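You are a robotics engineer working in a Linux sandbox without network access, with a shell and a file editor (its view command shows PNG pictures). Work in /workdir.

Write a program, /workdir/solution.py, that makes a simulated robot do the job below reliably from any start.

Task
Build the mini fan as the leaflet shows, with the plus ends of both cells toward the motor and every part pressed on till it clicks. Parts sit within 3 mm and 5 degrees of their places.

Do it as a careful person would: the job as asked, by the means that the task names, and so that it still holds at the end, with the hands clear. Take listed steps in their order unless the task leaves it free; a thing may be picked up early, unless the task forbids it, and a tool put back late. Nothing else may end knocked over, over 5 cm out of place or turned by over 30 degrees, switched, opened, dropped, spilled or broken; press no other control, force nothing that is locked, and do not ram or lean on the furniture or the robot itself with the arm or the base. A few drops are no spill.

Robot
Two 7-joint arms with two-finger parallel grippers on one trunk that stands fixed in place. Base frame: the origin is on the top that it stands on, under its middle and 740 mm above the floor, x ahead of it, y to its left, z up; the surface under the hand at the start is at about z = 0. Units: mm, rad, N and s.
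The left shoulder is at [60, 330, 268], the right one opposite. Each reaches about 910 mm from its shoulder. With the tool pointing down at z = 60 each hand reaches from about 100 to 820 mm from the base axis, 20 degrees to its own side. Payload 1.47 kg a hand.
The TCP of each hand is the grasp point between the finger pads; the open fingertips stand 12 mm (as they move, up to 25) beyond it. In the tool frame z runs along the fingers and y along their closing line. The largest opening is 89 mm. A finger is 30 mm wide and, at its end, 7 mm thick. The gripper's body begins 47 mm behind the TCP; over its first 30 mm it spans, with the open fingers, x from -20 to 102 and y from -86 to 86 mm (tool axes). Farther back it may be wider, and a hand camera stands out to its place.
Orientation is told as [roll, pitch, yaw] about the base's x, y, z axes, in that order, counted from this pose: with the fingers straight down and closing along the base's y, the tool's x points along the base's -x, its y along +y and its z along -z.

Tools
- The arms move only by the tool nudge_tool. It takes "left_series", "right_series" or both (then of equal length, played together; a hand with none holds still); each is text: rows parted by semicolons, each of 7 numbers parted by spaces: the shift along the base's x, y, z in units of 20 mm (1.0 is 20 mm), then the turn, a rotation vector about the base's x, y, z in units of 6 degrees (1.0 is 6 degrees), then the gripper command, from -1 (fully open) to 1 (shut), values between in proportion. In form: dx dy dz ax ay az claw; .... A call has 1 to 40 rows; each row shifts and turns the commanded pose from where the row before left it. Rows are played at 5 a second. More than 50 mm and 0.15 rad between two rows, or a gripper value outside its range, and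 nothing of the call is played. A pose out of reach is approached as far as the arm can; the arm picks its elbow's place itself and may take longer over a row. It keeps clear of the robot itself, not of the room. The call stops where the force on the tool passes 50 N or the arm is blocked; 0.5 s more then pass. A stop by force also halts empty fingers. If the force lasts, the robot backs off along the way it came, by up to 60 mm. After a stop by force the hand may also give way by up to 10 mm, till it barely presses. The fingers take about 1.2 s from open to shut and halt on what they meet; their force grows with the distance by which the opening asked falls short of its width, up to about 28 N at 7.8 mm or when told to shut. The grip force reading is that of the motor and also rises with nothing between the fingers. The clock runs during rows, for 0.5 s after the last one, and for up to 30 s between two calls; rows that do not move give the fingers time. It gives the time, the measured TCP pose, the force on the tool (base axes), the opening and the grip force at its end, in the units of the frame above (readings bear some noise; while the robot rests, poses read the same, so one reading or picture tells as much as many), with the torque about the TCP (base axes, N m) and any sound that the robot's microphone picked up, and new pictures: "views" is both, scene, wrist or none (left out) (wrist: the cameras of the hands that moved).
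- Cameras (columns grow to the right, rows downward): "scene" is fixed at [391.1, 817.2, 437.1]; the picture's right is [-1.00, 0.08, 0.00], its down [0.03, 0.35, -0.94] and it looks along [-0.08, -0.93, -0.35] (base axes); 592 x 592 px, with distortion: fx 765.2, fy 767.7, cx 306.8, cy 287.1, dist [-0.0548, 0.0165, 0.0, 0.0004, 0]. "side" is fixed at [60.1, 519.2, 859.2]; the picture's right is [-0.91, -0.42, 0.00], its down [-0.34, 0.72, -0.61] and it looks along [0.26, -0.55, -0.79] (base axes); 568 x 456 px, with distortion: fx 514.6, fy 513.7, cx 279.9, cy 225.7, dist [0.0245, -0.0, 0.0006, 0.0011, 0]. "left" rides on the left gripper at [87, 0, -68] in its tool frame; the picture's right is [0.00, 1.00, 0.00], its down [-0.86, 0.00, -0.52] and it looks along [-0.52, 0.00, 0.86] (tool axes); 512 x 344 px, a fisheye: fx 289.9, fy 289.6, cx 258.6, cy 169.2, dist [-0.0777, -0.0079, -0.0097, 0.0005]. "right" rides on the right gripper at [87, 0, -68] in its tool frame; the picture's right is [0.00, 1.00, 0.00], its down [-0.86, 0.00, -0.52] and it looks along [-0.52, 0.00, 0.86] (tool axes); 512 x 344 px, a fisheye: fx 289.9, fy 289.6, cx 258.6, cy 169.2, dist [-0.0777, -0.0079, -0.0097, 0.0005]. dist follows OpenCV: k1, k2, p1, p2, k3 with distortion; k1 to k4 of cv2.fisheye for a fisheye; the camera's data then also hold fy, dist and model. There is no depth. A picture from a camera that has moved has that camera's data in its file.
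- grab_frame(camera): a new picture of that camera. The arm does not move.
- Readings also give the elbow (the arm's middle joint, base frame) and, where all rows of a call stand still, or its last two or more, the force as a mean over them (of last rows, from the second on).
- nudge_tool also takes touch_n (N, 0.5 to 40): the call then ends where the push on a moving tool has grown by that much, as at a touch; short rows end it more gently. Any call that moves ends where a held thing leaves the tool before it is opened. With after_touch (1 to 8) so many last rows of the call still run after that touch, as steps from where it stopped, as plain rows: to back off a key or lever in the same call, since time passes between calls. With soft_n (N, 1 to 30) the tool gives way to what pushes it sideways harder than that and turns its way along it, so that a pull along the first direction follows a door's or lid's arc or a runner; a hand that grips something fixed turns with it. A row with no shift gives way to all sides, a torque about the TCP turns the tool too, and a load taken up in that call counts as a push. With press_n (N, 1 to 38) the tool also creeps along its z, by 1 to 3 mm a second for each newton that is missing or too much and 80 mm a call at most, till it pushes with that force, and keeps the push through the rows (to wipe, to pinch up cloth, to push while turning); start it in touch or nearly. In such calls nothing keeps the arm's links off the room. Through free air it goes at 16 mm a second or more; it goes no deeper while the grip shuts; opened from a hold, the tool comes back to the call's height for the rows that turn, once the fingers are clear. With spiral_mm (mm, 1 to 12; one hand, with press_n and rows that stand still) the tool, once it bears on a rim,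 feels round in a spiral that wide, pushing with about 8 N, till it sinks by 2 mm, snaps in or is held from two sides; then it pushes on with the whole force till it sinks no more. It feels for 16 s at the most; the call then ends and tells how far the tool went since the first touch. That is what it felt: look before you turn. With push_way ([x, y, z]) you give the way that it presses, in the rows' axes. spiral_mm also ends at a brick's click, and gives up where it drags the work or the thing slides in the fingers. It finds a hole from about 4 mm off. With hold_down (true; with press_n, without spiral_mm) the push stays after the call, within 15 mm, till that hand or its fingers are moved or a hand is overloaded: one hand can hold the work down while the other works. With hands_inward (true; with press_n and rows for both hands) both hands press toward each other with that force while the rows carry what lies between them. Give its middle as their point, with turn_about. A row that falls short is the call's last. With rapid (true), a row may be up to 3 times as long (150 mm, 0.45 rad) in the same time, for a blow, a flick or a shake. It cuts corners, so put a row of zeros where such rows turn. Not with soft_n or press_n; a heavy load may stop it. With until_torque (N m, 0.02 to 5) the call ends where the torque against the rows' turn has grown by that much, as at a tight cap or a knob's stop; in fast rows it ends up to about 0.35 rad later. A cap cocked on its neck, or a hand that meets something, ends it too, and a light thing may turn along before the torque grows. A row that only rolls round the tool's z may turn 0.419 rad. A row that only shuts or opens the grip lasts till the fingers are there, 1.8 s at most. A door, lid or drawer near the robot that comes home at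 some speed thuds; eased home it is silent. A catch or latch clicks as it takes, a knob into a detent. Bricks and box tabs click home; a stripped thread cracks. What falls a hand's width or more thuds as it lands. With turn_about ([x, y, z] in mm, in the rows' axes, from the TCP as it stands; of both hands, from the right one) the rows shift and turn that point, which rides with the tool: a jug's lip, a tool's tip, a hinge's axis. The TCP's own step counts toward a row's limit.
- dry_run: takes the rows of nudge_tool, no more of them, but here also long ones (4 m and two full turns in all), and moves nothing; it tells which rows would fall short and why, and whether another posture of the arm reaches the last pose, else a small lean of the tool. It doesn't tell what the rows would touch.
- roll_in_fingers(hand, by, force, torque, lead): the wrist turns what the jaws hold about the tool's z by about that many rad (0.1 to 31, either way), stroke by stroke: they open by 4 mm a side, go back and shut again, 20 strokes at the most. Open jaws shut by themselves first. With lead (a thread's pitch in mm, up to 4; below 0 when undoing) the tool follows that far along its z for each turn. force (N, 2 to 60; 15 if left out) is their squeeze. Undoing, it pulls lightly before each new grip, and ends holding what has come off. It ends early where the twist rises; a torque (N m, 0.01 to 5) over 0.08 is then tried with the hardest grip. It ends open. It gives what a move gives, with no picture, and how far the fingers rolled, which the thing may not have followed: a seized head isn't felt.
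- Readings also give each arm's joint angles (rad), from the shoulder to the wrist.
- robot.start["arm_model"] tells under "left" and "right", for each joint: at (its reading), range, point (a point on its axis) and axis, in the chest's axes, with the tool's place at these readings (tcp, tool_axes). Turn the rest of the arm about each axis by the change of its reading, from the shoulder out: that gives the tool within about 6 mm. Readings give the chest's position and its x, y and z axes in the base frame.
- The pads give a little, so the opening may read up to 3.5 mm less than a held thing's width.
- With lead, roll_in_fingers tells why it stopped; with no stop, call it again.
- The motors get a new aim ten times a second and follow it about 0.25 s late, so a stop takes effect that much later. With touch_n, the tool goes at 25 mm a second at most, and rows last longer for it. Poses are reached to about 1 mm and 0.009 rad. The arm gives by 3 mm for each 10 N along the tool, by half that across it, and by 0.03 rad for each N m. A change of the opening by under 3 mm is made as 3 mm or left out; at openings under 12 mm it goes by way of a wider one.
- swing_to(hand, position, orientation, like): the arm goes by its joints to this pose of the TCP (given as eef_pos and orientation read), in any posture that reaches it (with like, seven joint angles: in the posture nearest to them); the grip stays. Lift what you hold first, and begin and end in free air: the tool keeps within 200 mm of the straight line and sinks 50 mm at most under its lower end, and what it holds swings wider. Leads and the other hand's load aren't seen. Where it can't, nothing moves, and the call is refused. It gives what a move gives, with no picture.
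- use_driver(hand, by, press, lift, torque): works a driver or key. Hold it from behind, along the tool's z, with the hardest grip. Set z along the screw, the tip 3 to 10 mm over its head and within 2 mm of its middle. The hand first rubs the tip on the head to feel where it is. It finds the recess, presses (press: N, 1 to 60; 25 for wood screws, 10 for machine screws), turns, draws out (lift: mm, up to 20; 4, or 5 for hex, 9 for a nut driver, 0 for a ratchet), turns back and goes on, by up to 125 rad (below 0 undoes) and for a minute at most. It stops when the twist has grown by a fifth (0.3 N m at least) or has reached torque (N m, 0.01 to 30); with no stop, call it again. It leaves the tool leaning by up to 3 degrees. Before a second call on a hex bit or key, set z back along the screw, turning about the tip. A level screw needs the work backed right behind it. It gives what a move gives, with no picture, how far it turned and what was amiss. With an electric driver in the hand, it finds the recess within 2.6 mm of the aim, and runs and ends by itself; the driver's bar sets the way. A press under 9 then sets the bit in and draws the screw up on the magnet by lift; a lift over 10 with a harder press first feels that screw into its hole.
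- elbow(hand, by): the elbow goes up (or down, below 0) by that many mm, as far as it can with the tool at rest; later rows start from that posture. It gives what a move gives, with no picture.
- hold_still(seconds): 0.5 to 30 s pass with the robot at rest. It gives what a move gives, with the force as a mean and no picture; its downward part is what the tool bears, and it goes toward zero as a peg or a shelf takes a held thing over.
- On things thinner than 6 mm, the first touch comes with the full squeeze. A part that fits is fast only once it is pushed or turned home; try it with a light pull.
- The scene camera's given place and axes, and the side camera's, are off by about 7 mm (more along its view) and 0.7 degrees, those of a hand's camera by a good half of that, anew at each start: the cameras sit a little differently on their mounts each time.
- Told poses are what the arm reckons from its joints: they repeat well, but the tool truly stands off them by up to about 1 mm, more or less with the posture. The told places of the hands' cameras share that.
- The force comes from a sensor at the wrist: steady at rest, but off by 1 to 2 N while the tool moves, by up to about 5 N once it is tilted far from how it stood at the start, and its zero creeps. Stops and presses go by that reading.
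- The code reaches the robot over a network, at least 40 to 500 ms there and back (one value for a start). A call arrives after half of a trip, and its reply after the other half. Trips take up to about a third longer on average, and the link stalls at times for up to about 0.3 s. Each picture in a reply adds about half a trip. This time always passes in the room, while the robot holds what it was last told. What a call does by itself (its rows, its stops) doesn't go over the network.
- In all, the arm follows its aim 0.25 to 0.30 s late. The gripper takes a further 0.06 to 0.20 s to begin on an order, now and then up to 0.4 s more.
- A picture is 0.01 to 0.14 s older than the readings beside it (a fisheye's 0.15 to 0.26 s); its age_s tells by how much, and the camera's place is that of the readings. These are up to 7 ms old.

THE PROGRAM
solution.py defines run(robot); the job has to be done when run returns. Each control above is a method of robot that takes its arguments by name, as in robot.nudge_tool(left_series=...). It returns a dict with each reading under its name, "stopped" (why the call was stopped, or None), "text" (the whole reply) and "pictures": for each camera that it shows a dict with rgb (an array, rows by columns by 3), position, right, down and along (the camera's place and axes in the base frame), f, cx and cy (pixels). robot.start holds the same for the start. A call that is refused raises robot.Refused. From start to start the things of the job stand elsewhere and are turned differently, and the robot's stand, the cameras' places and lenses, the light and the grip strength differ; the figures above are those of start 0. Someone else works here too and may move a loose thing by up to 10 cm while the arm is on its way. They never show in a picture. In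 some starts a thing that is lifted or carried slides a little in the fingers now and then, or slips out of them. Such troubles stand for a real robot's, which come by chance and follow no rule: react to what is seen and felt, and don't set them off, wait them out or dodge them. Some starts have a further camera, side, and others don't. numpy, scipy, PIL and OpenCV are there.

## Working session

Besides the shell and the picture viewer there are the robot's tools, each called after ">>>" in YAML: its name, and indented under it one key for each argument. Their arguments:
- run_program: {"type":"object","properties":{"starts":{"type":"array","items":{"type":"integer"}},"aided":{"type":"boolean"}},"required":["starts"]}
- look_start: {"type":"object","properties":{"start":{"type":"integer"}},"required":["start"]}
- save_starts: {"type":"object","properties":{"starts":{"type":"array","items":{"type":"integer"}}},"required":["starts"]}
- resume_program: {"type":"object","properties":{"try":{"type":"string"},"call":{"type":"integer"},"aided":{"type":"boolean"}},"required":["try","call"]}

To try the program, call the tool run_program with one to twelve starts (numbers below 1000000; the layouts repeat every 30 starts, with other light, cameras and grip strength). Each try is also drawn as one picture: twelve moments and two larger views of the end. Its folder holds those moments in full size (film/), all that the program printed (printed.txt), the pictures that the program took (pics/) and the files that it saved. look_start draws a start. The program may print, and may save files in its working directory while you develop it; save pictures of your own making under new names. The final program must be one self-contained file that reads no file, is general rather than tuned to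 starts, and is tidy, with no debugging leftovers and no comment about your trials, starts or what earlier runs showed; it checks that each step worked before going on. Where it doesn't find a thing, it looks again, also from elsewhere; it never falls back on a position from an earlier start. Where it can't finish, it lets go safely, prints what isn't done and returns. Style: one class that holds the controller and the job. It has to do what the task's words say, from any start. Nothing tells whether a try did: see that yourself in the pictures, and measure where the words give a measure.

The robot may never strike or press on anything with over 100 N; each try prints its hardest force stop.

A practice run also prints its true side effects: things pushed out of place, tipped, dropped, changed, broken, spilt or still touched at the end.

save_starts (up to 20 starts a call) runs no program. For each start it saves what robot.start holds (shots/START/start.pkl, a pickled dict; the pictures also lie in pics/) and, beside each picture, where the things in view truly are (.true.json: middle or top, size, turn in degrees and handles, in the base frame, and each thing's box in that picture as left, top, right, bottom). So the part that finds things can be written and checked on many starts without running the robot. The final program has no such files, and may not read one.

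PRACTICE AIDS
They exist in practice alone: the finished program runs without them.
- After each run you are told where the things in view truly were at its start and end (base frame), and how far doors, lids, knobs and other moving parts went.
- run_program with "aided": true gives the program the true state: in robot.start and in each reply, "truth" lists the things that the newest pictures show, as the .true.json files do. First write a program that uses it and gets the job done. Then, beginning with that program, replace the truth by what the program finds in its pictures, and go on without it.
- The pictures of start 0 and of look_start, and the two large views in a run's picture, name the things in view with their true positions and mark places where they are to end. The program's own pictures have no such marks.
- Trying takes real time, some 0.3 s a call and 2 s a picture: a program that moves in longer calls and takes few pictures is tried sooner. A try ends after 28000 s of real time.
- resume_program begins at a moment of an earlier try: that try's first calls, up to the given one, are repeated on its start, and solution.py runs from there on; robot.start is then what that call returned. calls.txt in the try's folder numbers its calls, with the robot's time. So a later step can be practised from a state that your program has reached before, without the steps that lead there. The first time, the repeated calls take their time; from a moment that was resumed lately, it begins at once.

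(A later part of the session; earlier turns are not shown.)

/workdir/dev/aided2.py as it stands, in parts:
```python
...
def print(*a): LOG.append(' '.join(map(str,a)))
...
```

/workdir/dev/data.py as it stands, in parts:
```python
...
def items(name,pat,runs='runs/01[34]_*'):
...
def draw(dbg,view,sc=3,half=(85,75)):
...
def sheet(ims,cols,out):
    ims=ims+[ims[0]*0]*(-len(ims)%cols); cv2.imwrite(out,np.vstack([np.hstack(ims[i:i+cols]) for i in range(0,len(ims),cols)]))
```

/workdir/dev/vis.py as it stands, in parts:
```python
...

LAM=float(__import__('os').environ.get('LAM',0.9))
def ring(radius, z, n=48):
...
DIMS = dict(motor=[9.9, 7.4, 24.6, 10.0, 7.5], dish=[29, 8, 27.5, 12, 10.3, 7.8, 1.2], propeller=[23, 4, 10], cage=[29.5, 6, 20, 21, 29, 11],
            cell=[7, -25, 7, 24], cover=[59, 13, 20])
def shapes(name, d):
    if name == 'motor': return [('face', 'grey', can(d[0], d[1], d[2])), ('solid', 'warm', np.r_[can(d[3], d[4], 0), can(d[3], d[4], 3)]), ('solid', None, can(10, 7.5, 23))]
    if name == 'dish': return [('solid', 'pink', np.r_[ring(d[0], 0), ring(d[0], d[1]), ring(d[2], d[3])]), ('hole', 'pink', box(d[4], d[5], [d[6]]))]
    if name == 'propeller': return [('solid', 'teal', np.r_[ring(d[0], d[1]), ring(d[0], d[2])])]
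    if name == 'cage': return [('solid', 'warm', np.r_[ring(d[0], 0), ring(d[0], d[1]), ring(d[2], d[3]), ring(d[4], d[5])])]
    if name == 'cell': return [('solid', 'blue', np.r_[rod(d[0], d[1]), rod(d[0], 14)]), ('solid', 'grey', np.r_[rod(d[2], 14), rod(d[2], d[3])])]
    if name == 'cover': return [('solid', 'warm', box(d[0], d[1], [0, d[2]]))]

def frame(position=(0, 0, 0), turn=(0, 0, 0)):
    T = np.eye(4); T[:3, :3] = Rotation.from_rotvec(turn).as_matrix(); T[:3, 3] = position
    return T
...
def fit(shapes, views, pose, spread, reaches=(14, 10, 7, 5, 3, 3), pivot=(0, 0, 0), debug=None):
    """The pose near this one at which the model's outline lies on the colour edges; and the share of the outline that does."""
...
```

```bash
cd /workdir; python - <<'E'
s=open('dev/vis.py').read()
import re
s=re.sub(r"DIMS = dict\(.*?\)\ndef shapes","DIMS = dict(motor=[10, 7.2, 24, 9.9, 7.7], dish=[29, 7.4, 25.7, 11.6, 9.8, 7.75, 2.8], propeller=[22.9, 0.8, 7], cage=[29.7, 6, 20.6, 21.8, 29.6, 16],\n cell=[7, -25, 7, 23.8], cover=[59.3, 13.05, 18.8])\ndef shapes",s,flags=re.S)
s=s.replace("'LAM',0.9","'LAM',0.93")
open('dev/vis.py','w').write(s)
E
cat > t.py <<'E'
import sys; sys.path.insert(0,'dev')
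from data import *
np.set_printoptions(suppress=True,linewidth=200)
ims=[]
for name in DIMS:
    S=shapes(name,DIMS[name]); ref=None; e=[]
    for tag,v,T,t,d in items(name,'grip|over'):
        if d['state'][d['hand']+'_opening']<5: continue
        H=v.told; Rg=frame(turn=[0,0,d['state'][d['hand']+'_orientation'][2]])[:3,:3]
        if 'grip' in tag:
            p,q=fit(S,[v],T,[2,2,.05,.003,.003,.05],(7,5,3,3)); dbg=[]; p6,q=fit(S,[v],p,[3,2,3,.03,.1,.05],(7,5,3,3,3),debug=dbg); ref=(np.linalg.inv(H)@p,np.linalg.inv(H)@p6)
            print(tag,'         ',((p[:3,3]-T[:3,3])@Rg).round(1),((p6[:3,3]-p[:3,3])@Rg).round(1),np.degrees(Rotation.from_matrix(p6[:3,:3]@p[:3,:3].T).as_rotvec()@Rg).round(1),'%.2f'%q,end=' | ') 
        else:
            dbg=[]; p6,q=fit(S,[v],H@ref[0],[3,2,3,.03,.1,.05],(10,7,5,3,3),debug=dbg); p=H@ref[1]
            print(((p6[:3,3]-p[:3,3])@Rg).round(1),np.degrees(Rotation.from_matrix(p6[:3,:3]@p[:3,:3].T).as_rotvec()@Rg).round(1),'%.2f'%q)
            if 'start1 ' in tag or 'start5 ' in tag: ims.append(draw(dbg,v,2,(95,115)))
sheet(ims,5,'m1.png')
E
time python t.py
```

```text
013_start3 0motor_grip           [-0.1  0.7 -0. ] [0.1 0.1 0.2] [ 0.3 -0.9 -0.2] 0.51 | [-0.  -0.  -0.2] [-0.3  0.6 -0.4] 0.77
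013_start8 0motor_grip           [-0.   0.7 -0. ] [ 0.8  0.  -0.8] [ 0.3 -0.6 -0.2] 0.74 | [-0.8  0.1  0.8] [-0.2  0.2 -0.1] 0.67
014_start1 0motor_grip           [-0.2  0.7 -0. ] [ 0.6 -0.2 -0.5] [-0.4 -0.5  0.6] 0.62 | [-0.5 -0.   0.3] [0.  0.4 0.1] 0.65
014_start15 0motor_grip           [ 0.5 -0.1 -0. ] [ 1.4  0.2 -1.3] [ 0.  -0.7  0. ] 0.73 | [-0.4  0.   0.3] [-0.5  0.3  0.1] 0.67
014_start2 0motor_grip           [-0.   0.7 -0. ] [ 0.3 -0.  -0.1] [-0.2 -0.7  0.4] 0.59 | [-0.6  0.2  0.5] [-0.1  0.3 -0.2] 0.62
014_start25 0motor_grip           [ 0.6  0.5 -0. ] [ 0.3  0.  -0.2] [-0.1 -0.3  0.8] 0.63 | [-0.4  0.1  0.4] [-0.1  0.2 -0.4] 0.65
014_start4 0motor_grip           [-0.   0.7 -0. ] [ 0.1 -0.   0. ] [-0.4 -0.5 -0.3] 0.64 | 014_start5 0motor_grip           [-1.  -0.8 -0. ] [-0.2  0.   0.6] [ 0.1 -2.3 -0.3] 0.73 | [-0.4 -0.   0.1] [-0.1  0.6  0.1] 0.77
014_start6 0motor_grip           [-0.5  0.3 -0. ] [ 0.6 -0.  -0.6] [-0.  -0.3 -0.1] 0.81 | [-1.1 -0.1 -2.2] [-0.5  0.9  0.1] 0.66
014_start7 0motor_grip           [-0.9  0.1 -0. ] [ 0.7 -0.1 -0.4] [-0.3 -1.   0.2] 0.55 | [-0.7 -0.1  0.5] [-0.2  0.5 -0.5] 0.64
013_start3 1dish_grip           [-0.3  0.7  0. ] [-0.7 -0.   1. ] [-0.8  0.2  0.2] 0.73 | [ 0.4  0.  -0.6] [ 0.8 -1.1  0. ] 0.89
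013_start8 1dish_grip           [-0.2  0.4  0. ] [-0.2 -0.   0.2] [-0.5  0.2  0. ] 0.84 | [ 0.8  0.1 -0.8] [ 0.8 -1.8  0.1] 0.89
014_start1 1dish_grip           [ 0.   0.3 -0. ] [-0.5 -0.   0.4] [-0.3  1.1 -0.2] 0.87 | [ 0.8  0.1 -0.8] [ 0.4 -1.9  0.1] 0.81
014_start15 1dish_grip           [ 0.2 -0.2 -0. ] [ 0.1  0.  -0.2] [-0.2  0.4 -0.1] 0.84 | [ 0.7  0.  -0.8] [ 0.2 -1.3 -0.3] 0.91
014_start2 1dish_grip           [0.4 0.2 0. ] [-0.4 -0.   0.5] [-0.4 -0.  -0. ] 0.79 | [ 0.3  0.  -0.4] [ 0.4 -0.8 -0. ] 0.88
014_start25 1dish_grip           [ 0.3  0.9 -0. ] [-0. -0. -0.] [-0.3  0.3  0. ] 0.77 | [ 0.3  0.  -0.4] [ 0.4 -0.7 -0.3] 0.82
014_start4 1dish_grip           [-1.2  0.6 -0. ] [ 0.4  0.  -0.6] [-0.   0.1  0. ] 0.73 | [-0.  0. -0.] [-0.  -0.6 -0.2] 0.66
014_start5 1dish_grip           [-2.3 -0.1  0. ] [-0.5 -0.   1.5] [-0.2 -1.5  0.2] 0.78 | [ 0.4  0.1 -0.6] [ 0.8 -0.9  0.2] 0.87
014_start7 1dish_grip           [-0.7 -0.1 -0. ] [-0. -0. -0.] [-0.4  0.2  0. ] 0.78 | [ 0.5  0.1 -0.7] [ 0.5 -0.9 -0.2] 0.82
013_start3 2propeller_grip           [-0.2  0.6  0. ] [-0.4  0.   0.4] [ 0.7  0.1 -0.2] 0.93 | [-0.1 -0.1  0.2] [-0.3 -0.1 -0.2] 0.98
013_start8 2propeller_grip           [0.  0.6 0. ] [ 0.  0. -0.] [ 0.3 -0.2  0. ] 0.87 | 014_start1 2propeller_grip           [0.  0.6 0. ] [ 0.1 -0.  -0. ] [ 0.  -0.4 -0.2] 0.90 | [ 0.  -0.   0.2] [-0.2 -0.1 -0.1] 1.00
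014_start15 2propeller_grip           [-0.1 -0.3 -0. ] [ 1.4  0.2 -1.6] [ 0.2 -0.7 -0.5] 0.93 | [-0.7 -0.2  0.9] [-0.4  0.3  0.5] 0.99
014_start2 2propeller_grip           [-0.3  0.4  0. ] [-0.4 -0.   0.6] [-0.6 -0.1  0.1] 0.99 | [-0.1 -0.   0.3] [-0.3  0.  -0.3] 1.00
014_start25 2propeller_grip           [0.6 0.9 0. ] [-0.3  0.1  0.3] [0.1 0.3 0.1] 0.92 | [-0.2 -0.1  0.4] [-0.2 -0.   0.1] 0.95
014_start4 2propeller_grip           [-1.4  0.1 -0. ] [ 0.4  0.  -0.7] [-0.2  0.3 -0. ] 0.80 | [ 0.2  0.1 -0.2] [-0.2 -0.8  0.1] 0.76
014_start5 2propeller_grip           [-2.3 -0.4  0. ] [-0.8  0.2  1.7] [ 0.8 -1.6  0.2] 0.93 | [ 0.2 -0.1 -0.1] [-0.4 -0.4 -0. ] 0.99
014_start6 2propeller_grip           [-0.3  0.6 -0. ] [ 0.2 -0.  -0.3] [ 0.1  0.1 -0.2] 0.89 | [-0.1  0.   0.2] [-0.1 -0.1  0.3] 0.99
014_start7 2propeller_grip           [-0.9  0.5  0. ] [-0.1  0.   0.1] [ 0.6 -0.   0.1] 0.90 | [0.1 0.  0. ] [-0.1 -0.1 -0.1] 0.98
013_start3 3cage_grip           [-0.1  0.6  0. ] [ 0.  -0.   0.1] [-0.2 -0.5 -0.3] 0.77 | [ 0.   0.1 -0.3] [0.5 0.1 0.1] 0.67
013_start8 3cage_grip           [-0.1  0.4 -0. ] [ 0.5 -0.  -0.1] [-0.1 -1.7 -0.2] 0.70 | [-0.1  0.1  1.1] [0.2 0.7 0.6] 0.68
014_start1 3cage_grip           [-0.2  0.1 -0. ] [ 0.4 -0.  -0.5] [ 0.  -0.6  0. ] 0.78 | [ 0.   0.1 -0.4] [0.3 0.3 0.1] 0.72
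014_start15 3cage_grip           [-0.2  0.2 -0. ] [ 0.9 -0.  -1.4] [-0.1 -0.2  0.1] 0.76 | [ 0.1  0.1 -0.4] [ 0.1 -0.4 -0.3] 0.70
014_start2 3cage_grip           [-0.3  0.6 -0. ] [ 0.4 -0.1 -0.2] [-0.4 -1.  -0. ] 0.78 | [-0.2  0.1 -0.1] [0.5 0.6 0.1] 0.72
014_start25 3cage_grip           [ 0.2  0.9 -0. ] [ 0.3 -0.  -0.6] [ 0.   0.3 -0.5] 0.72 | [-0.   0.  -0.1] [ 0.2 -0.2  0.7] 0.72
014_start4 3cage_grip           [-1.3  0.4 -0. ] [ 0.8  0.1 -1.2] [-0.2 -0.7  0.3] 0.69 | [-0.2 -0.2  0.2] [-0.1 -0.  -0.1] 0.68
014_start5 3cage_grip           [-2.4 -0.6  0. ] [-0.1  0.1  1. ] [ 0.3 -1.8  0. ] 0.73 | [ 0.   0.1 -0.2] [ 0.2 -0.3 -0.1] 0.71
014_start6 3cage_grip           [-0.6  0.5 -0. ] [ 0.8 -0.1 -1. ] [-0.1 -0.8 -0.3] 0.74 | [-0.1  0.  -0.4] [0.1 0.1 0.4] 0.72
014_start7 3cage_grip           [-0.7  0.4 -0. ] [ 0.6  0.  -0.8] [-0.2 -0.4  0.3] 0.73 | [ 0.3  0.1 -0.5] [-0.  -1.   0.2] 0.72
013_start3 4cell_grip           [-0.   0.3 -0. ] [ 0.1 -0.  -0.2] [-0.   0.2 -0. ] 0.64 | [-0.3 -0.1  0.5] [-0.  -0.1 -0.2] 0.70
013_start3 5cell_grip           [0.2 0.1 0. ] [-0.2 -0.   0.3] [-0.   0.1 -0. ] 0.76 | [-0.7 -0.   0.7] [-0.   0.6 -0. ] 0.71
013_start8 4cell_grip           [-0.7  0.2  0. ] [-2.1 -0.1  2.5] [0.  1.2 0.1] 0.87 | [-0.1  0.   0.1] [-0.1 -1.3 -0.1] 0.74
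014_start1 4cell_grip           [-0.3  0.3 -0. ] [-0.7  0.   0.6] [ 0.   1.3 -0. ] 0.80 | [ 0.3 -0.2  0. ] [-0.  -1.  -0.2] 0.88
014_start1 5cell_grip           [-0.1  0.1 -0. ] [-0.1 -0.  -0. ] [ 0.   0.5 -0. ] 0.89 | [-0.1 -0.1  0. ] [ 0.  -0.3  0.3] 0.87
014_start15 4cell_grip           [-0.2  0.2 -0. ] [ 0.4  0.  -0.7] [0.  0.5 0.1] 0.79 | [-0.7 -0.   0.7] [-0.  -0.1 -0. ] 0.87
014_start2 4cell_grip           [-0.4  0.3  0. ] [-0.4  0.   0.5] [0.  0.  0.1] 0.85 | [ 0.  -0.1 -0.1] [-0.  -1.   0.1] 0.87
014_start2 5cell_grip           [-0.1  0.2  0. ] [-0.2  0.   0.3] [ 0.  -0.1  0. ] 0.88 | [-0.5 -0.   0.4] [-0.  -0.3  0.1] 0.88
014_start25 4cell_grip           [-0.   0.3 -0. ] [-0.   0.  -0.1] [ 0.   0.5 -0. ] 0.89 | [ 0.2 -0.  -0.3] [ 0.  -0.9  0. ] 0.86
014_start25 5cell_grip           [ 0.3  0.8 -0. ] [-0.2 -0.   0.2] [-0.   0.5  0. ] 0.89 | [ 0.5 -0.  -0.5] [-0.  -1.1  0.1] 0.88
014_start4 4cell_grip           [-1.1  0.2 -0. ] [-0.5  0.   0.5] [0.  0.7 0.1] 0.60 | [0.  0.1 0.1] [-0.  -0.7  0.2] 0.54
014_start4 5cell_grip           [-1.7  0.6 -0. ] [-0.5 -0.   0.5] [-0.   0.9 -0.1] 0.63 | [-0.   0.1 -0. ] [-0.  -0.2  0.2] 0.60
014_start5 4cell_grip           [-1.9 -0.1  0. ] [-0.8  0.1  1.7] [-0.  -1.3  0.2] 0.77 | [-0.2  0.   0.2] [-0.  -0.6  0.2] 0.79
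014_start5 5cell_grip           [-1.9 -0.4  0. ] [ 0. -0.  1.] [-0.  -2.4 -0. ] 0.88 | [-1.2  0.1  1. ] [-0.1  0.5  0.4] 0.84
014_start6 4cell_grip           [-0.8  0.3 -0. ] [-0.3 -0.   0. ] [ 0.   1.2 -0.1] 0.88 | [ 0.1  0.  -0. ] [-0.  -0.7  0.2] 0.81
014_start6 5cell_grip           [-0.7 -0.3 -0. ] [ 0.1 -0.  -0.4] [-0.   0.7 -0. ] 0.88 | [-0.7  0.   0.6] [0.  0.1 0. ] 0.85
014_start7 4cell_grip           [-0.8  0.1 -0. ] [-0.6 -0.   0.5] [0.  0.8 0. ] 0.80 | [ 0.4 -0.  -0.5] [-0.  -1.3 -0. ] 0.94
014_start7 5cell_grip           [-0.9 -0.   0. ] [-0.8 -0.   0.8] [ 0.  1. -0.] 0.84 | [-0.1 -0.1  0.3] [ 0.  -0.7  0.2] 0.84Traceback (most recent call last):
  File "/workdir/t.py", line 14, in <module>
    dbg=[]; p6,q=fit(S,[v],H@ref[0],[3,2,3,.03,.1,.05],(10,7,5,3,3),debug=dbg); p=H@ref[1]
                             ~~~^^^
TypeError: 'NoneType' object is not subscriptable

real	0m3.582s
user	0m3.468s
sys	0m0.306s
```

View /workdir/m1.png

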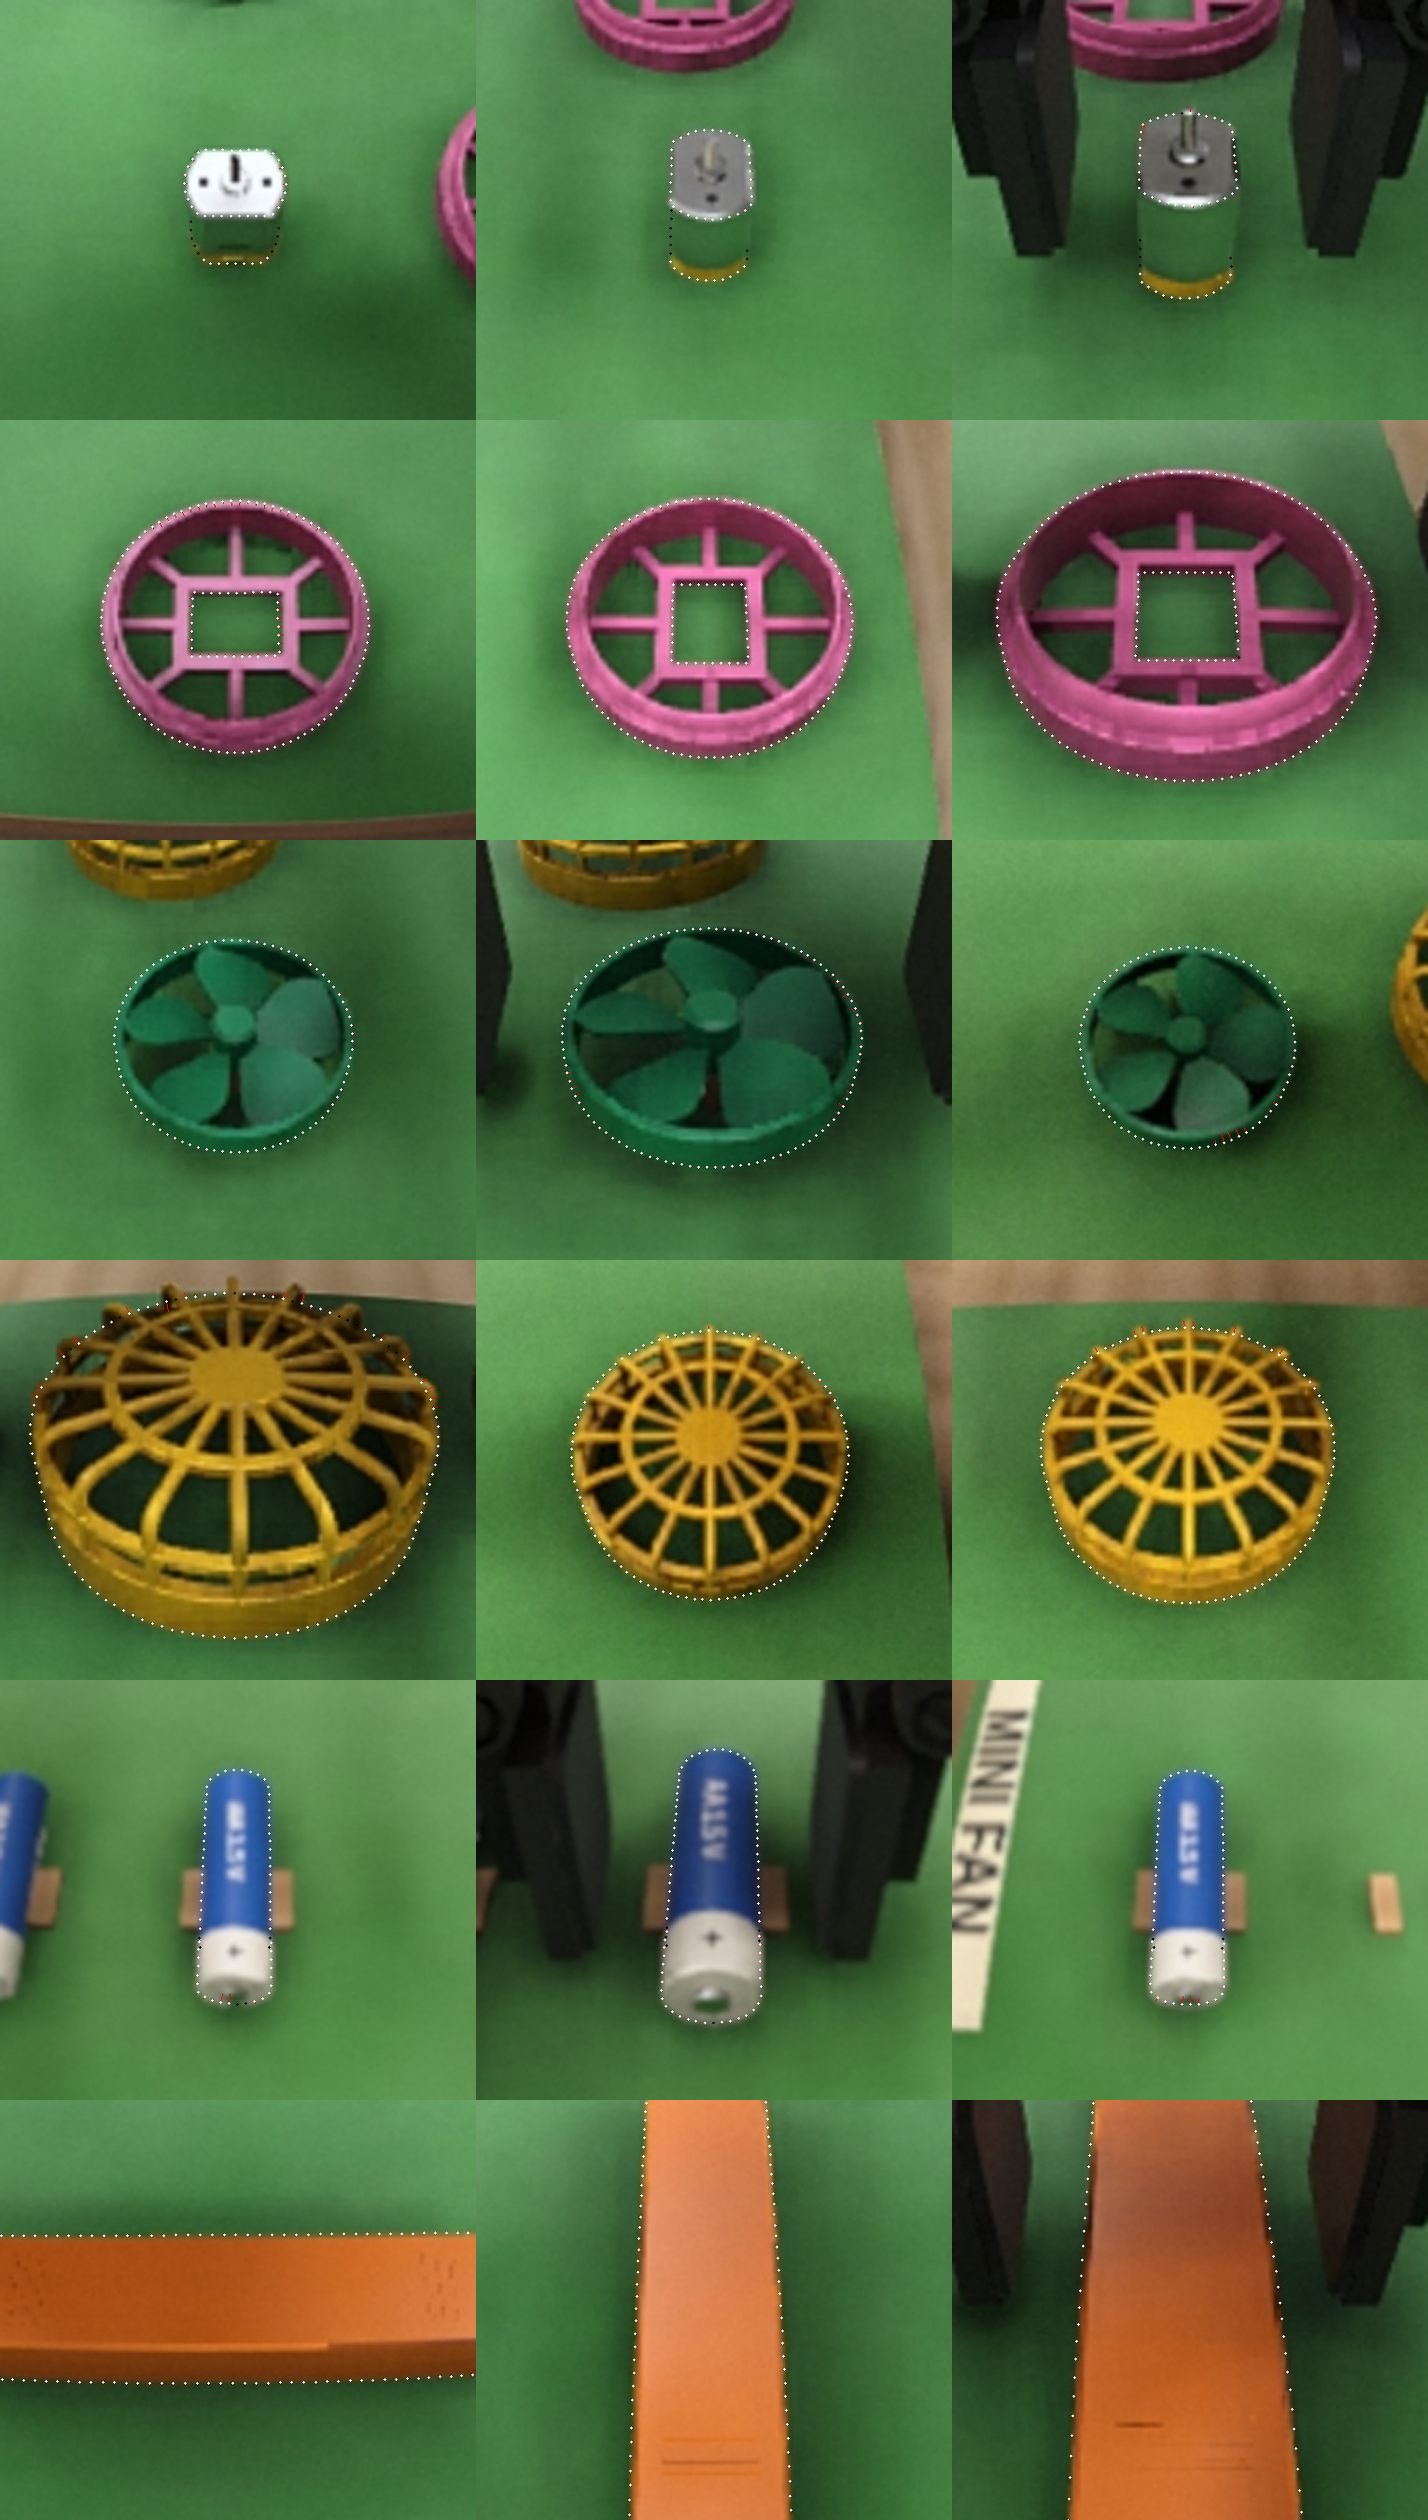

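```bash
cd /workdir; cat > solution.py <<'E'
import math, numpy as np
H=math.pi/2
def run(robot):
    out=open('log.txt','w')
    def P(*a): print(*a,file=out,flush=True)
    now={'r':robot.start}
    def swing(h,p,yaw,like):
        try:
            r=robot.swing_to(hand=h,position=list(map(float,p)),orientation=[0,0,yaw],like=like); now['r']=r
            P('swing',h,p,round(yaw,2),r['time_s'],r[h+'_joint angles'],r[h+'_eef_pos'],r['stopped']); return True
        except robot.Refused as e: P('REFUSED',h,p,yaw,str(e)[:400]); return False
    def dry(h,d):
        r=robot.dry_run(**{h+'_series':';'.join('%f %f %f 0 0 %f -1'%(x[0]/20,x[1]/20,x[2]/20,x[3]/6) for x in d)})
        P('   dry',h,d[0],len(d),{k:v for k,v in r.items() if k not in('pictures',)})
    def home(h,p=(280,520,340),like=[-0.7,-0.5,0,2.2,0,1.4,-2.3]):
        g=1 if h=='left' else -1
        swing(h,[p[0],p[1]*g,p[2]],g*H,like)
    for h in('left','right'):
        p=np.array(robot.start[h+'_eef_pos']); d=(np.array([min(p[0],400),p[1],350])-p)/4/20
        robot.nudge_tool(**{h+'_series':';'.join(['%f %f %f 0 0 0 -1'%tuple(d)]*4)}); home(h)
    down=[(0,0,-20,0)]*13+[(0,0,-17,0)]
    for yaw,j7 in((-H,-0.3),(H,2.8)):
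        if swing('right',[300,100,330],yaw,[1.06,0.2,0,2,0,0.9,j7]):
            dry('right',[(0,0,-150,0),(-85,180,0,0)]+[(0,0,-20,0)]*6+[(0,0,-7,0)])
    home('right')
    home('left',(100,700,340),[-1.4,-0.2,0,2.2,0,1.4,-2.9])
    for yaw,j7 in((-H,-0.3),(H,2.8)):
        if swing('right',[300,100,330],yaw,[1.06,0.2,0,2,0,0.9,j7]):
            dry('right',[(0,0,-150,0),(-85,180,0,0)]+[(0,0,-20,0)]*6+[(0,0,-7,0)])
    home('right'); home('left')
    for yaw,j7 in((H,-1.3),(-H,1.9)):
        if swing('left',[300,280,200],yaw,[0.2,-0.7,0,2.8,0,1.0,j7]):
            dry('left',[(-50,0,-80,0),(-20,0,0,0),(-15,0,0,0),(0,0,-30,0),(0,0,-20,0),(0,0,-17,0)])
            dry('left',[(-35,0,-147,0)]+[(-10,0,0,0)]*8)
    home('left')
    swing('right',[300,-270,200],-H,[0.2,-0.7,0,2.8,0,1.0,-1.3])
    dry('right',[(-35,0,-152,0)]+[(-10,0,0,0)]*8)
    dry('right',[(-65,0,-80,0)]+[(0,0,-10,0)]*7)
E
grep -l "215.0, 280" runs/*/log.txt | head -3
```

```text
runs/014_start15/log.txt
```

>>> run_program:
  starts: [8]
  aided: true

```text
start 8: the program ran to its end; ended at 56 s after 26 calls; force stops 0; side effects: none; picture: runs/015_start8/film.png
truly, at the start (base frame, mm): fan motor middle [230.0, -95.0, 42.0], turned -90.0 degrees; guard dish middle [235.0, -170.0, 31.0], turned -90.0 degrees; fan propeller middle [320.0, -90.0, 41.0], turned -90.0 degrees; guard cage middle [335.0, -170.0, 36.0], turned -90.0 degrees; blue cell middle [215.0, 280.0, 32.0], turned -90.0 degrees; blue cell middle [265.0, 280.0, 32.0], turned -90.0 degrees; battery cover middle [370.0, 280.0, 35.0], turned -90.0 degrees; mini fan leaflet middle [581.0, 119.0, 133.0], turned -90.0 degrees; fan stick middle [307.0, 95.0, 38.0], turned -90.0 degrees; mini fan board middle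 [300.0, 75.0, 21.0], turned -90.0 degrees
truly, at the end (base frame, mm): fan motor middle [230.0, -95.0, 42.0], turned -90.0 degrees; guard dish middle [235.0, -170.0, 31.0], turned -90.0 degrees; fan propeller middle [320.0, -90.0, 41.0], turned -90.0 degrees; guard cage middle [335.0, -170.0, 36.0], turned -90.0 degrees; blue cell middle [215.0, 280.0, 32.0], turned -90.0 degrees; blue cell middle [265.0, 280.0, 32.0], turned -90.0 degrees; battery cover middle [370.0, 280.0, 35.0], turned -90.0 degrees; mini fan board middle [300.0, 75.0, 21.0], turned -90.0 degrees; fan stick middle [307.0, 95.0, 38.0], turned -90.0 degrees
```

```bash
cd /workdir; cut -c1-900 runs/015_start8/log.txt
```

```text
swing left [280, 520, 340] 1.57 4.5 [-0.656, -0.641, -0.038, 2.285, -0.023, 1.496, -2.26] [280.1, 519.9, 339.5] None
swing right [280, -520, 340] -1.57 9.0 [-0.653, -0.641, -0.04, 2.283, -0.023, 1.496, -2.257] [280.8, -519.5, 340.6] None
swing right [300, 100, 330] -1.57 12.7 [0.899, 0.047, 0.166, 1.691, -0.009, 1.403, -0.506] [300.9, 99.9, 330.4] None
   dry right (0, 0, -150, 0) 9 {'stopped': None, 'text': 'right hand would fall short: row 2, 3, 4, 5, 6, 7, 8, 9 (row 2: the arm would meet the other arm; short by 59.0 mm and 0.0 rad; another posture of the arm reaches the last pose)', 'right hand would fall short': 'row 2, 3, 4, 5, 6, 7, 8, 9 (row 2: the arm would meet the other arm; short by 59.0 mm and 0.0 rad; another posture of the arm reaches the last pose)', 'truth': [{'name': 'fan motor', 'centre': [230.0, -95.0, 42.0], 'size': [20.0, 15.0, 34.0], 'yaw': -90.0, 'tilt': 0, 'foot_top_z': [25.0, 59.0]}, {'name': 'guard dish', 'centre': [235.0, -170.0, 31.0], 'size': [58.0, 58.0, 12.0], 'yaw': -90.0, 'tilt': 0, 'foot_top_z': [25.0, 37.0]}, {'name': 'fan propeller',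 'centre': [320.0, -90.0, 41.0], 'size': [46.0, 46.0, 11.0], 'yaw': -90.0, 'tilt': 0, 'foot_top_z': [35.0, 46.0]}, {'name': 'guard cage', 'centre': [335.0, -170.0, 36.0],
swing right [300, 100, 330] 1.57 17.2 [0.908, 0.042, 0.157, 1.7, -0.007, 1.396, 2.637] [299.8, 99.8, 329.8] None
   dry right (0, 0, -150, 0) 9 {'stopped': None, 'text': 'right hand would fall short: row 2, 3, 4, 5, 6, 7, 8, 9 (row 2: the arm would meet the other arm; short by 59.0 mm and 0.0 rad; another posture of the arm reaches the last pose)', 'right hand would fall short': 'row 2, 3, 4, 5, 6, 7, 8, 9 (row 2: the arm would meet the other arm; short by 59.0 mm and 0.0 rad; another posture of the arm reaches the last pose)', 'truth': [{'name': 'fan motor', 'centre': [230.0, -95.0, 42.0], 'size': [20.0, 15.0, 34.0], 'yaw': -90.0, 'tilt': 0, 'foot_top_z': [25.0, 59.0]}, {'name': 'guard dish', 'centre': [235.0, -170.0, 31.0], 'size': [58.0, 58.0, 12.0], 'yaw': -90.0, 'tilt': 0, 'foot_top_z': [25.0, 37.0]}, {'name': 'fan propeller', 'centre': [320.0, -90.0, 41.0], 'size': [46.0, 46.0, 11.0], 'yaw': -90.0, 'tilt': 0, 'foot_top_z': [35.0, 46.0]}, {'name': 'guard cage', 'centre': [335.0, -170.0, 36.0],
swing right [280, -520, 340] -1.57 23.8 [-0.651, -0.642, -0.044, 2.285, -0.024, 1.494, -2.25] [280.0, -520.5, 339.9] None
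swing left [100, 700, 340] 1.57 25.5 [-1.349, -0.36, -0.096, 2.077, -0.03, 1.428, -3.005] [99.4, 699.6, 340.0] None
swing right [300, 100, 330] -1.57 28.4 [0.927, 0.047, 0.143, 1.695, -0.01, 1.401, -0.503] [299.5, 100.2, 330.1] None
   dry right (0, 0, -150, 0) 9 {'stopped': None, 'text': 'right hand would fall short: row 2, 3, 4, 5, 6, 7, 8, 9 (row 2: the arm would meet the other arm; short by 41.0 mm and 0.0 rad; no clear posture reaches the last pose from here; it does with the tool turned by [0.0, 0.262, 0.0] rad about the base axes)', 'right hand would fall short': 'row 2, 3, 4, 5, 6, 7, 8, 9 (row 2: the arm would meet the other arm; short by 41.0 mm and 0.0 rad; no clear posture reaches the last pose from here; it does with the tool turned by [0.0, 0.262, 0.0] rad about the base axes)', 'truth': [{'name': 'fan motor', 'centre': [230.0, -95.0, 42.0], 'size': [20.0, 15.0, 34.0], 'yaw': -90.0, 'tilt': 0, 'foot_top_z': [25.0, 59.0]}, {'name': 'guard dish', 'centre': [235.0, -170.0, 31.0], 'size': [58.0, 58.0, 12.0], 'yaw': -90.0, 'tilt': 0, 'foot_top_z': [25.0, 37.0]}, {'name': 'fan propeller', 'centre': [320.0, -
swing right [300, 100, 330] 1.57 33.0 [0.927, 0.042, 0.136, 1.7, -0.005, 1.398, 2.634] [300.0, 99.1, 329.7] None
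   dry right (0, 0, -150, 0) 9 {'stopped': None, 'text': 'right hand would fall short: row 2, 3, 4, 5, 6, 7, 8, 9 (row 2: the arm would meet the other arm; short by 36.0 mm and 0.0 rad; no clear posture reaches the last pose from here; it does with the tool turned by [0.0, 0.262, 0.0] rad about the base axes)', 'right hand would fall short': 'row 2, 3, 4, 5, 6, 7, 8, 9 (row 2: the arm would meet the other arm; short by 36.0 mm and 0.0 rad; no clear posture reaches the last pose from here; it does with the tool turned by [0.0, 0.262, 0.0] rad about the base axes)', 'truth': [{'name': 'fan motor', 'centre': [230.0, -95.0, 42.0], 'size': [20.0, 15.0, 34.0], 'yaw': -90.0, 'tilt': 0, 'foot_top_z': [25.0, 59.0]}, {'name': 'guard dish', 'centre': [235.0, -170.0, 31.0], 'size': [58.0, 58.0, 12.0], 'yaw': -90.0, 'tilt': 0, 'foot_top_z': [25.0, 37.0]}, {'name': 'fan propeller', 'centre': [320.0, -
swing right [280, -520, 340] -1.57 39.5 [-0.653, -0.637, -0.044, 2.281, -0.023, 1.496, -2.255] [280.4, -520.9, 339.8] None
swing left [280, 520, 340] 1.57 41.2 [-0.654, -0.641, -0.038, 2.285, -0.023, 1.497, -2.255] [280.4, 519.0, 339.8] None
swing left [300, 280, 200] 1.57 43.1 [0.234, -0.813, -0.024, 2.78, -0.019, 1.175, -1.346] [299.8, 279.9, 199.4] None
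   dry left (-50, 0, -80, 0) 6 {'stopped': None, 'text': 'left hand would fall short: row 6 (row 6: joint 2, 4 at its end (1 is at the shoulder); short by 8.0 mm and 0.0 rad; another posture of the arm reaches the last pose)', 'left hand would fall short': 'row 6 (row 6: joint 2, 4 at its end (1 is at the shoulder); short by 8.0 mm and 0.0 rad; another posture of the arm reaches the last pose)', 'truth': [{'name': 'fan motor', 'centre': [230.0, -95.0, 42.0], 'size': [20.0, 15.0, 34.0], 'yaw': -90.0, 'tilt': 0, 'foot_top_z': [25.0, 59.0]}, {'name': 'guard dish', 'centre': [235.0, -170.0, 31.0], 'size': [58.0, 58.0, 12.0], 'yaw': -90.0, 'tilt': 0, 'foot_top_z': [25.0, 37.0]}, {'name': 'fan propeller', 'centre': [320.0, -90.0, 41.0], 'size': [46.0, 46.0, 11.0], 'yaw': -90.0, 'tilt': 0, 'foot_top_z': [35.0, 46.0]}, {'name': 'guard cage', 'centre': [335.0, -170.0, 36.0], 'size': [59.0, 59.0, 
   dry left (-35, 0, -147, 0) 9 {'stopped': None, 'text': "left hand would fall short: row 5, 6, 7, 8, 9 (row 5: the arm would meet the robot's body; short by 4.0 mm and 0.0 rad; no clear posture reaches the last pose from here)", 'left hand would fall short': "row 5, 6, 7, 8, 9 (row 5: the arm would meet the robot's body; short by 4.0 mm and 0.0 rad; no clear posture reaches the last pose from here)", 'truth': [{'name': 'fan motor', 'centre': [230.0, -95.0, 42.0], 'size': [20.0, 15.0, 34.0], 'yaw': -90.0, 'tilt': 0, 'foot_top_z': [25.0, 59.0]}, {'name': 'guard dish', 'centre': [235.0, -170.0, 31.0], 'size': [58.0, 58.0, 12.0], 'yaw': -90.0, 'tilt': 0, 'foot_top_z': [25.0, 37.0]}, {'name': 'fan propeller', 'centre': [320.0, -90.0, 41.0], 'size': [46.0, 46.0, 11.0], 'yaw': -90.0, 'tilt': 0, 'foot_top_z': [35.0, 46.0]}, {'name': 'guard cage', 'centre': [335.0, -170.0, 36.0], 'size': [59.0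,
swing left [300, 280, 200] -1.57 47.9 [0.195, -0.815, 0.009, 2.782, 0.007, 1.173, 1.772] [300.0, 280.0, 199.8] None
   dry left (-50, 0, -80, 0) 6 {'stopped': None, 'text': 'left hand would fall short: row 6 (row 6: joint 2, 4 at its end (1 is at the shoulder); short by 8.0 mm and 0.0 rad; another posture of the arm reaches the last pose)', 'left hand would fall short': 'row 6 (row 6: joint 2, 4 at its end (1 is at the shoulder); short by 8.0 mm and 0.0 rad; another posture of the arm reaches the last pose)', 'truth': [{'name': 'fan motor', 'centre': [230.0, -95.0, 42.0], 'size': [20.0, 15.0, 34.0], 'yaw': -90.0, 'tilt': 0, 'foot_top_z': [25.0, 59.0]}, {'name': 'guard dish', 'centre': [235.0, -170.0, 31.0], 'size': [58.0, 58.0, 12.0], 'yaw': -90.0, 'tilt': 0, 'foot_top_z': [25.0, 37.0]}, {'name': 'fan propeller', 'centre': [320.0, -90.0, 41.0], 'size': [46.0, 46.0, 11.0], 'yaw': -90.0, 'tilt': 0, 'foot_top_z': [35.0, 46.0]}, {'name': 'guard cage', 'centre': [335.0, -170.0, 36.0], 'size': [59.0, 59.0, 
   dry left (-35, 0, -147, 0) 9 {'stopped': None, 'text': "left hand would fall short: row 5, 6, 7, 8, 9 (row 5: the arm would meet the robot's body; short by 4.0 mm and 0.0 rad; no clear posture reaches the last pose from here)", 'left hand would fall short': "row 5, 6, 7, 8, 9 (row 5: the arm would meet the robot's body; short by 4.0 mm and 0.0 rad; no clear posture reaches the last pose from here)", 'truth': [{'name': 'fan motor', 'centre': [230.0, -95.0, 42.0], 'size': [20.0, 15.0, 34.0], 'yaw': -90.0, 'tilt': 0, 'foot_top_z': [25.0, 59.0]}, {'name': 'guard dish', 'centre': [235.0, -170.0, 31.0], 'size': [58.0, 58.0, 12.0], 'yaw': -90.0, 'tilt': 0, 'foot_top_z': [25.0, 37.0]}, {'name': 'fan propeller', 'centre': [320.0, -90.0, 41.0], 'size': [46.0, 46.0, 11.0], 'yaw':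 -90.0, 'tilt': 0, 'foot_top_z': [35.0, 46.0]}, {'name': 'guard cage', 'centre': [335.0, -170.0, 36.0], 'size': [59.0,
swing left [280, 520, 340] 1.57 53.6 [-0.649, -0.635, -0.044, 2.279, -0.024, 1.499, -2.255] [280.2, 520.3, 340.0] None
swing right [300, -270, 200] -1.57 55.6 [0.248, -0.803, -0.003, 2.777, -0.003, 1.166, -1.321] [300.0, -270.4, 199.2] None
   dry right (-35, 0, -152, 0) 9 {'stopped': None, 'text': 'right hand would fall short: row 7, 8, 9 (row 7: joint 2, 4 at its end (1 is at the shoulder); short by 12.0 mm and 0.0 rad; no clear posture reaches the last pose from here; it does with the tool turned by [0.0, 0.262, 0.0] rad about the base axes)', 'right hand would fall short': 'row 7, 8, 9 (row 7: joint 2, 4 at its end (1 is at the shoulder); short by 12.0 mm and 0.0 rad; no clear posture reaches the last pose from here; it does with the tool turned by [0.0, 0.262, 0.0] rad about the base axes)', 'truth': [{'name': 'fan motor', 'centre': [230.0, -95.0, 42.0], 'size': [20.0, 15.0, 34.0], 'yaw': -90.0, 'tilt': 0, 'foot_top_z': [25.0, 59.0]}, {'name': 'guard dish', 'centre': [235.0, -170.0, 31.0], 'size': [58.0, 58.0, 12.0], 'yaw': -90.0, 'tilt': 0, 'foot_top_z': [25.0, 37.0]}, {'name': 'fan propeller', 'centre': [320.0, -90.0
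   dry right (-65, 0, -80, 0) 8 {'stopped': None, 'text': 'every row is in reach', 'every row is in reach': '', 'truth': [{'name': 'fan motor', 'centre': [230.0, -95.0, 42.0], 'size': [20.0, 15.0, 34.0], 'yaw': -90.0, 'tilt': 0, 'foot_top_z': [25.0, 59.0]}, {'name': 'guard dish', 'centre': [235.0, -170.0, 31.0], 'size': [58.0, 58.0, 12.0], 'yaw': -90.0, 'tilt': 0, 'foot_top_z': [25.0, 37.0]}, {'name': 'fan propeller', 'centre': [320.0, -90.0, 41.0], 'size': [46.0, 46.0, 11.0], 'yaw': -90.0, 'tilt': 0, 'foot_top_z': [35.0, 46.0]}, {'name': 'guard cage', 'centre': [335.0, -170.0, 36.0], 'size': [59.0, 59.0, 22.0], 'yaw': -90.0, 'tilt': 0, 'foot_top_z': [25.0, 47.0]}, {'name': 'blue cell', 'centre': [215.0, 280.0, 32.0], 'size': [50.0, 14.0, 14.0], 'yaw': -90.0, 'tilt': 2, 'foot_top_z': [25.0, 39.0]}, {'name': 'blue cell', 'centre': [265.0, 280.0, 32.0], 'size': [50.0, 14.0, 14.0], 'yaw': -
```

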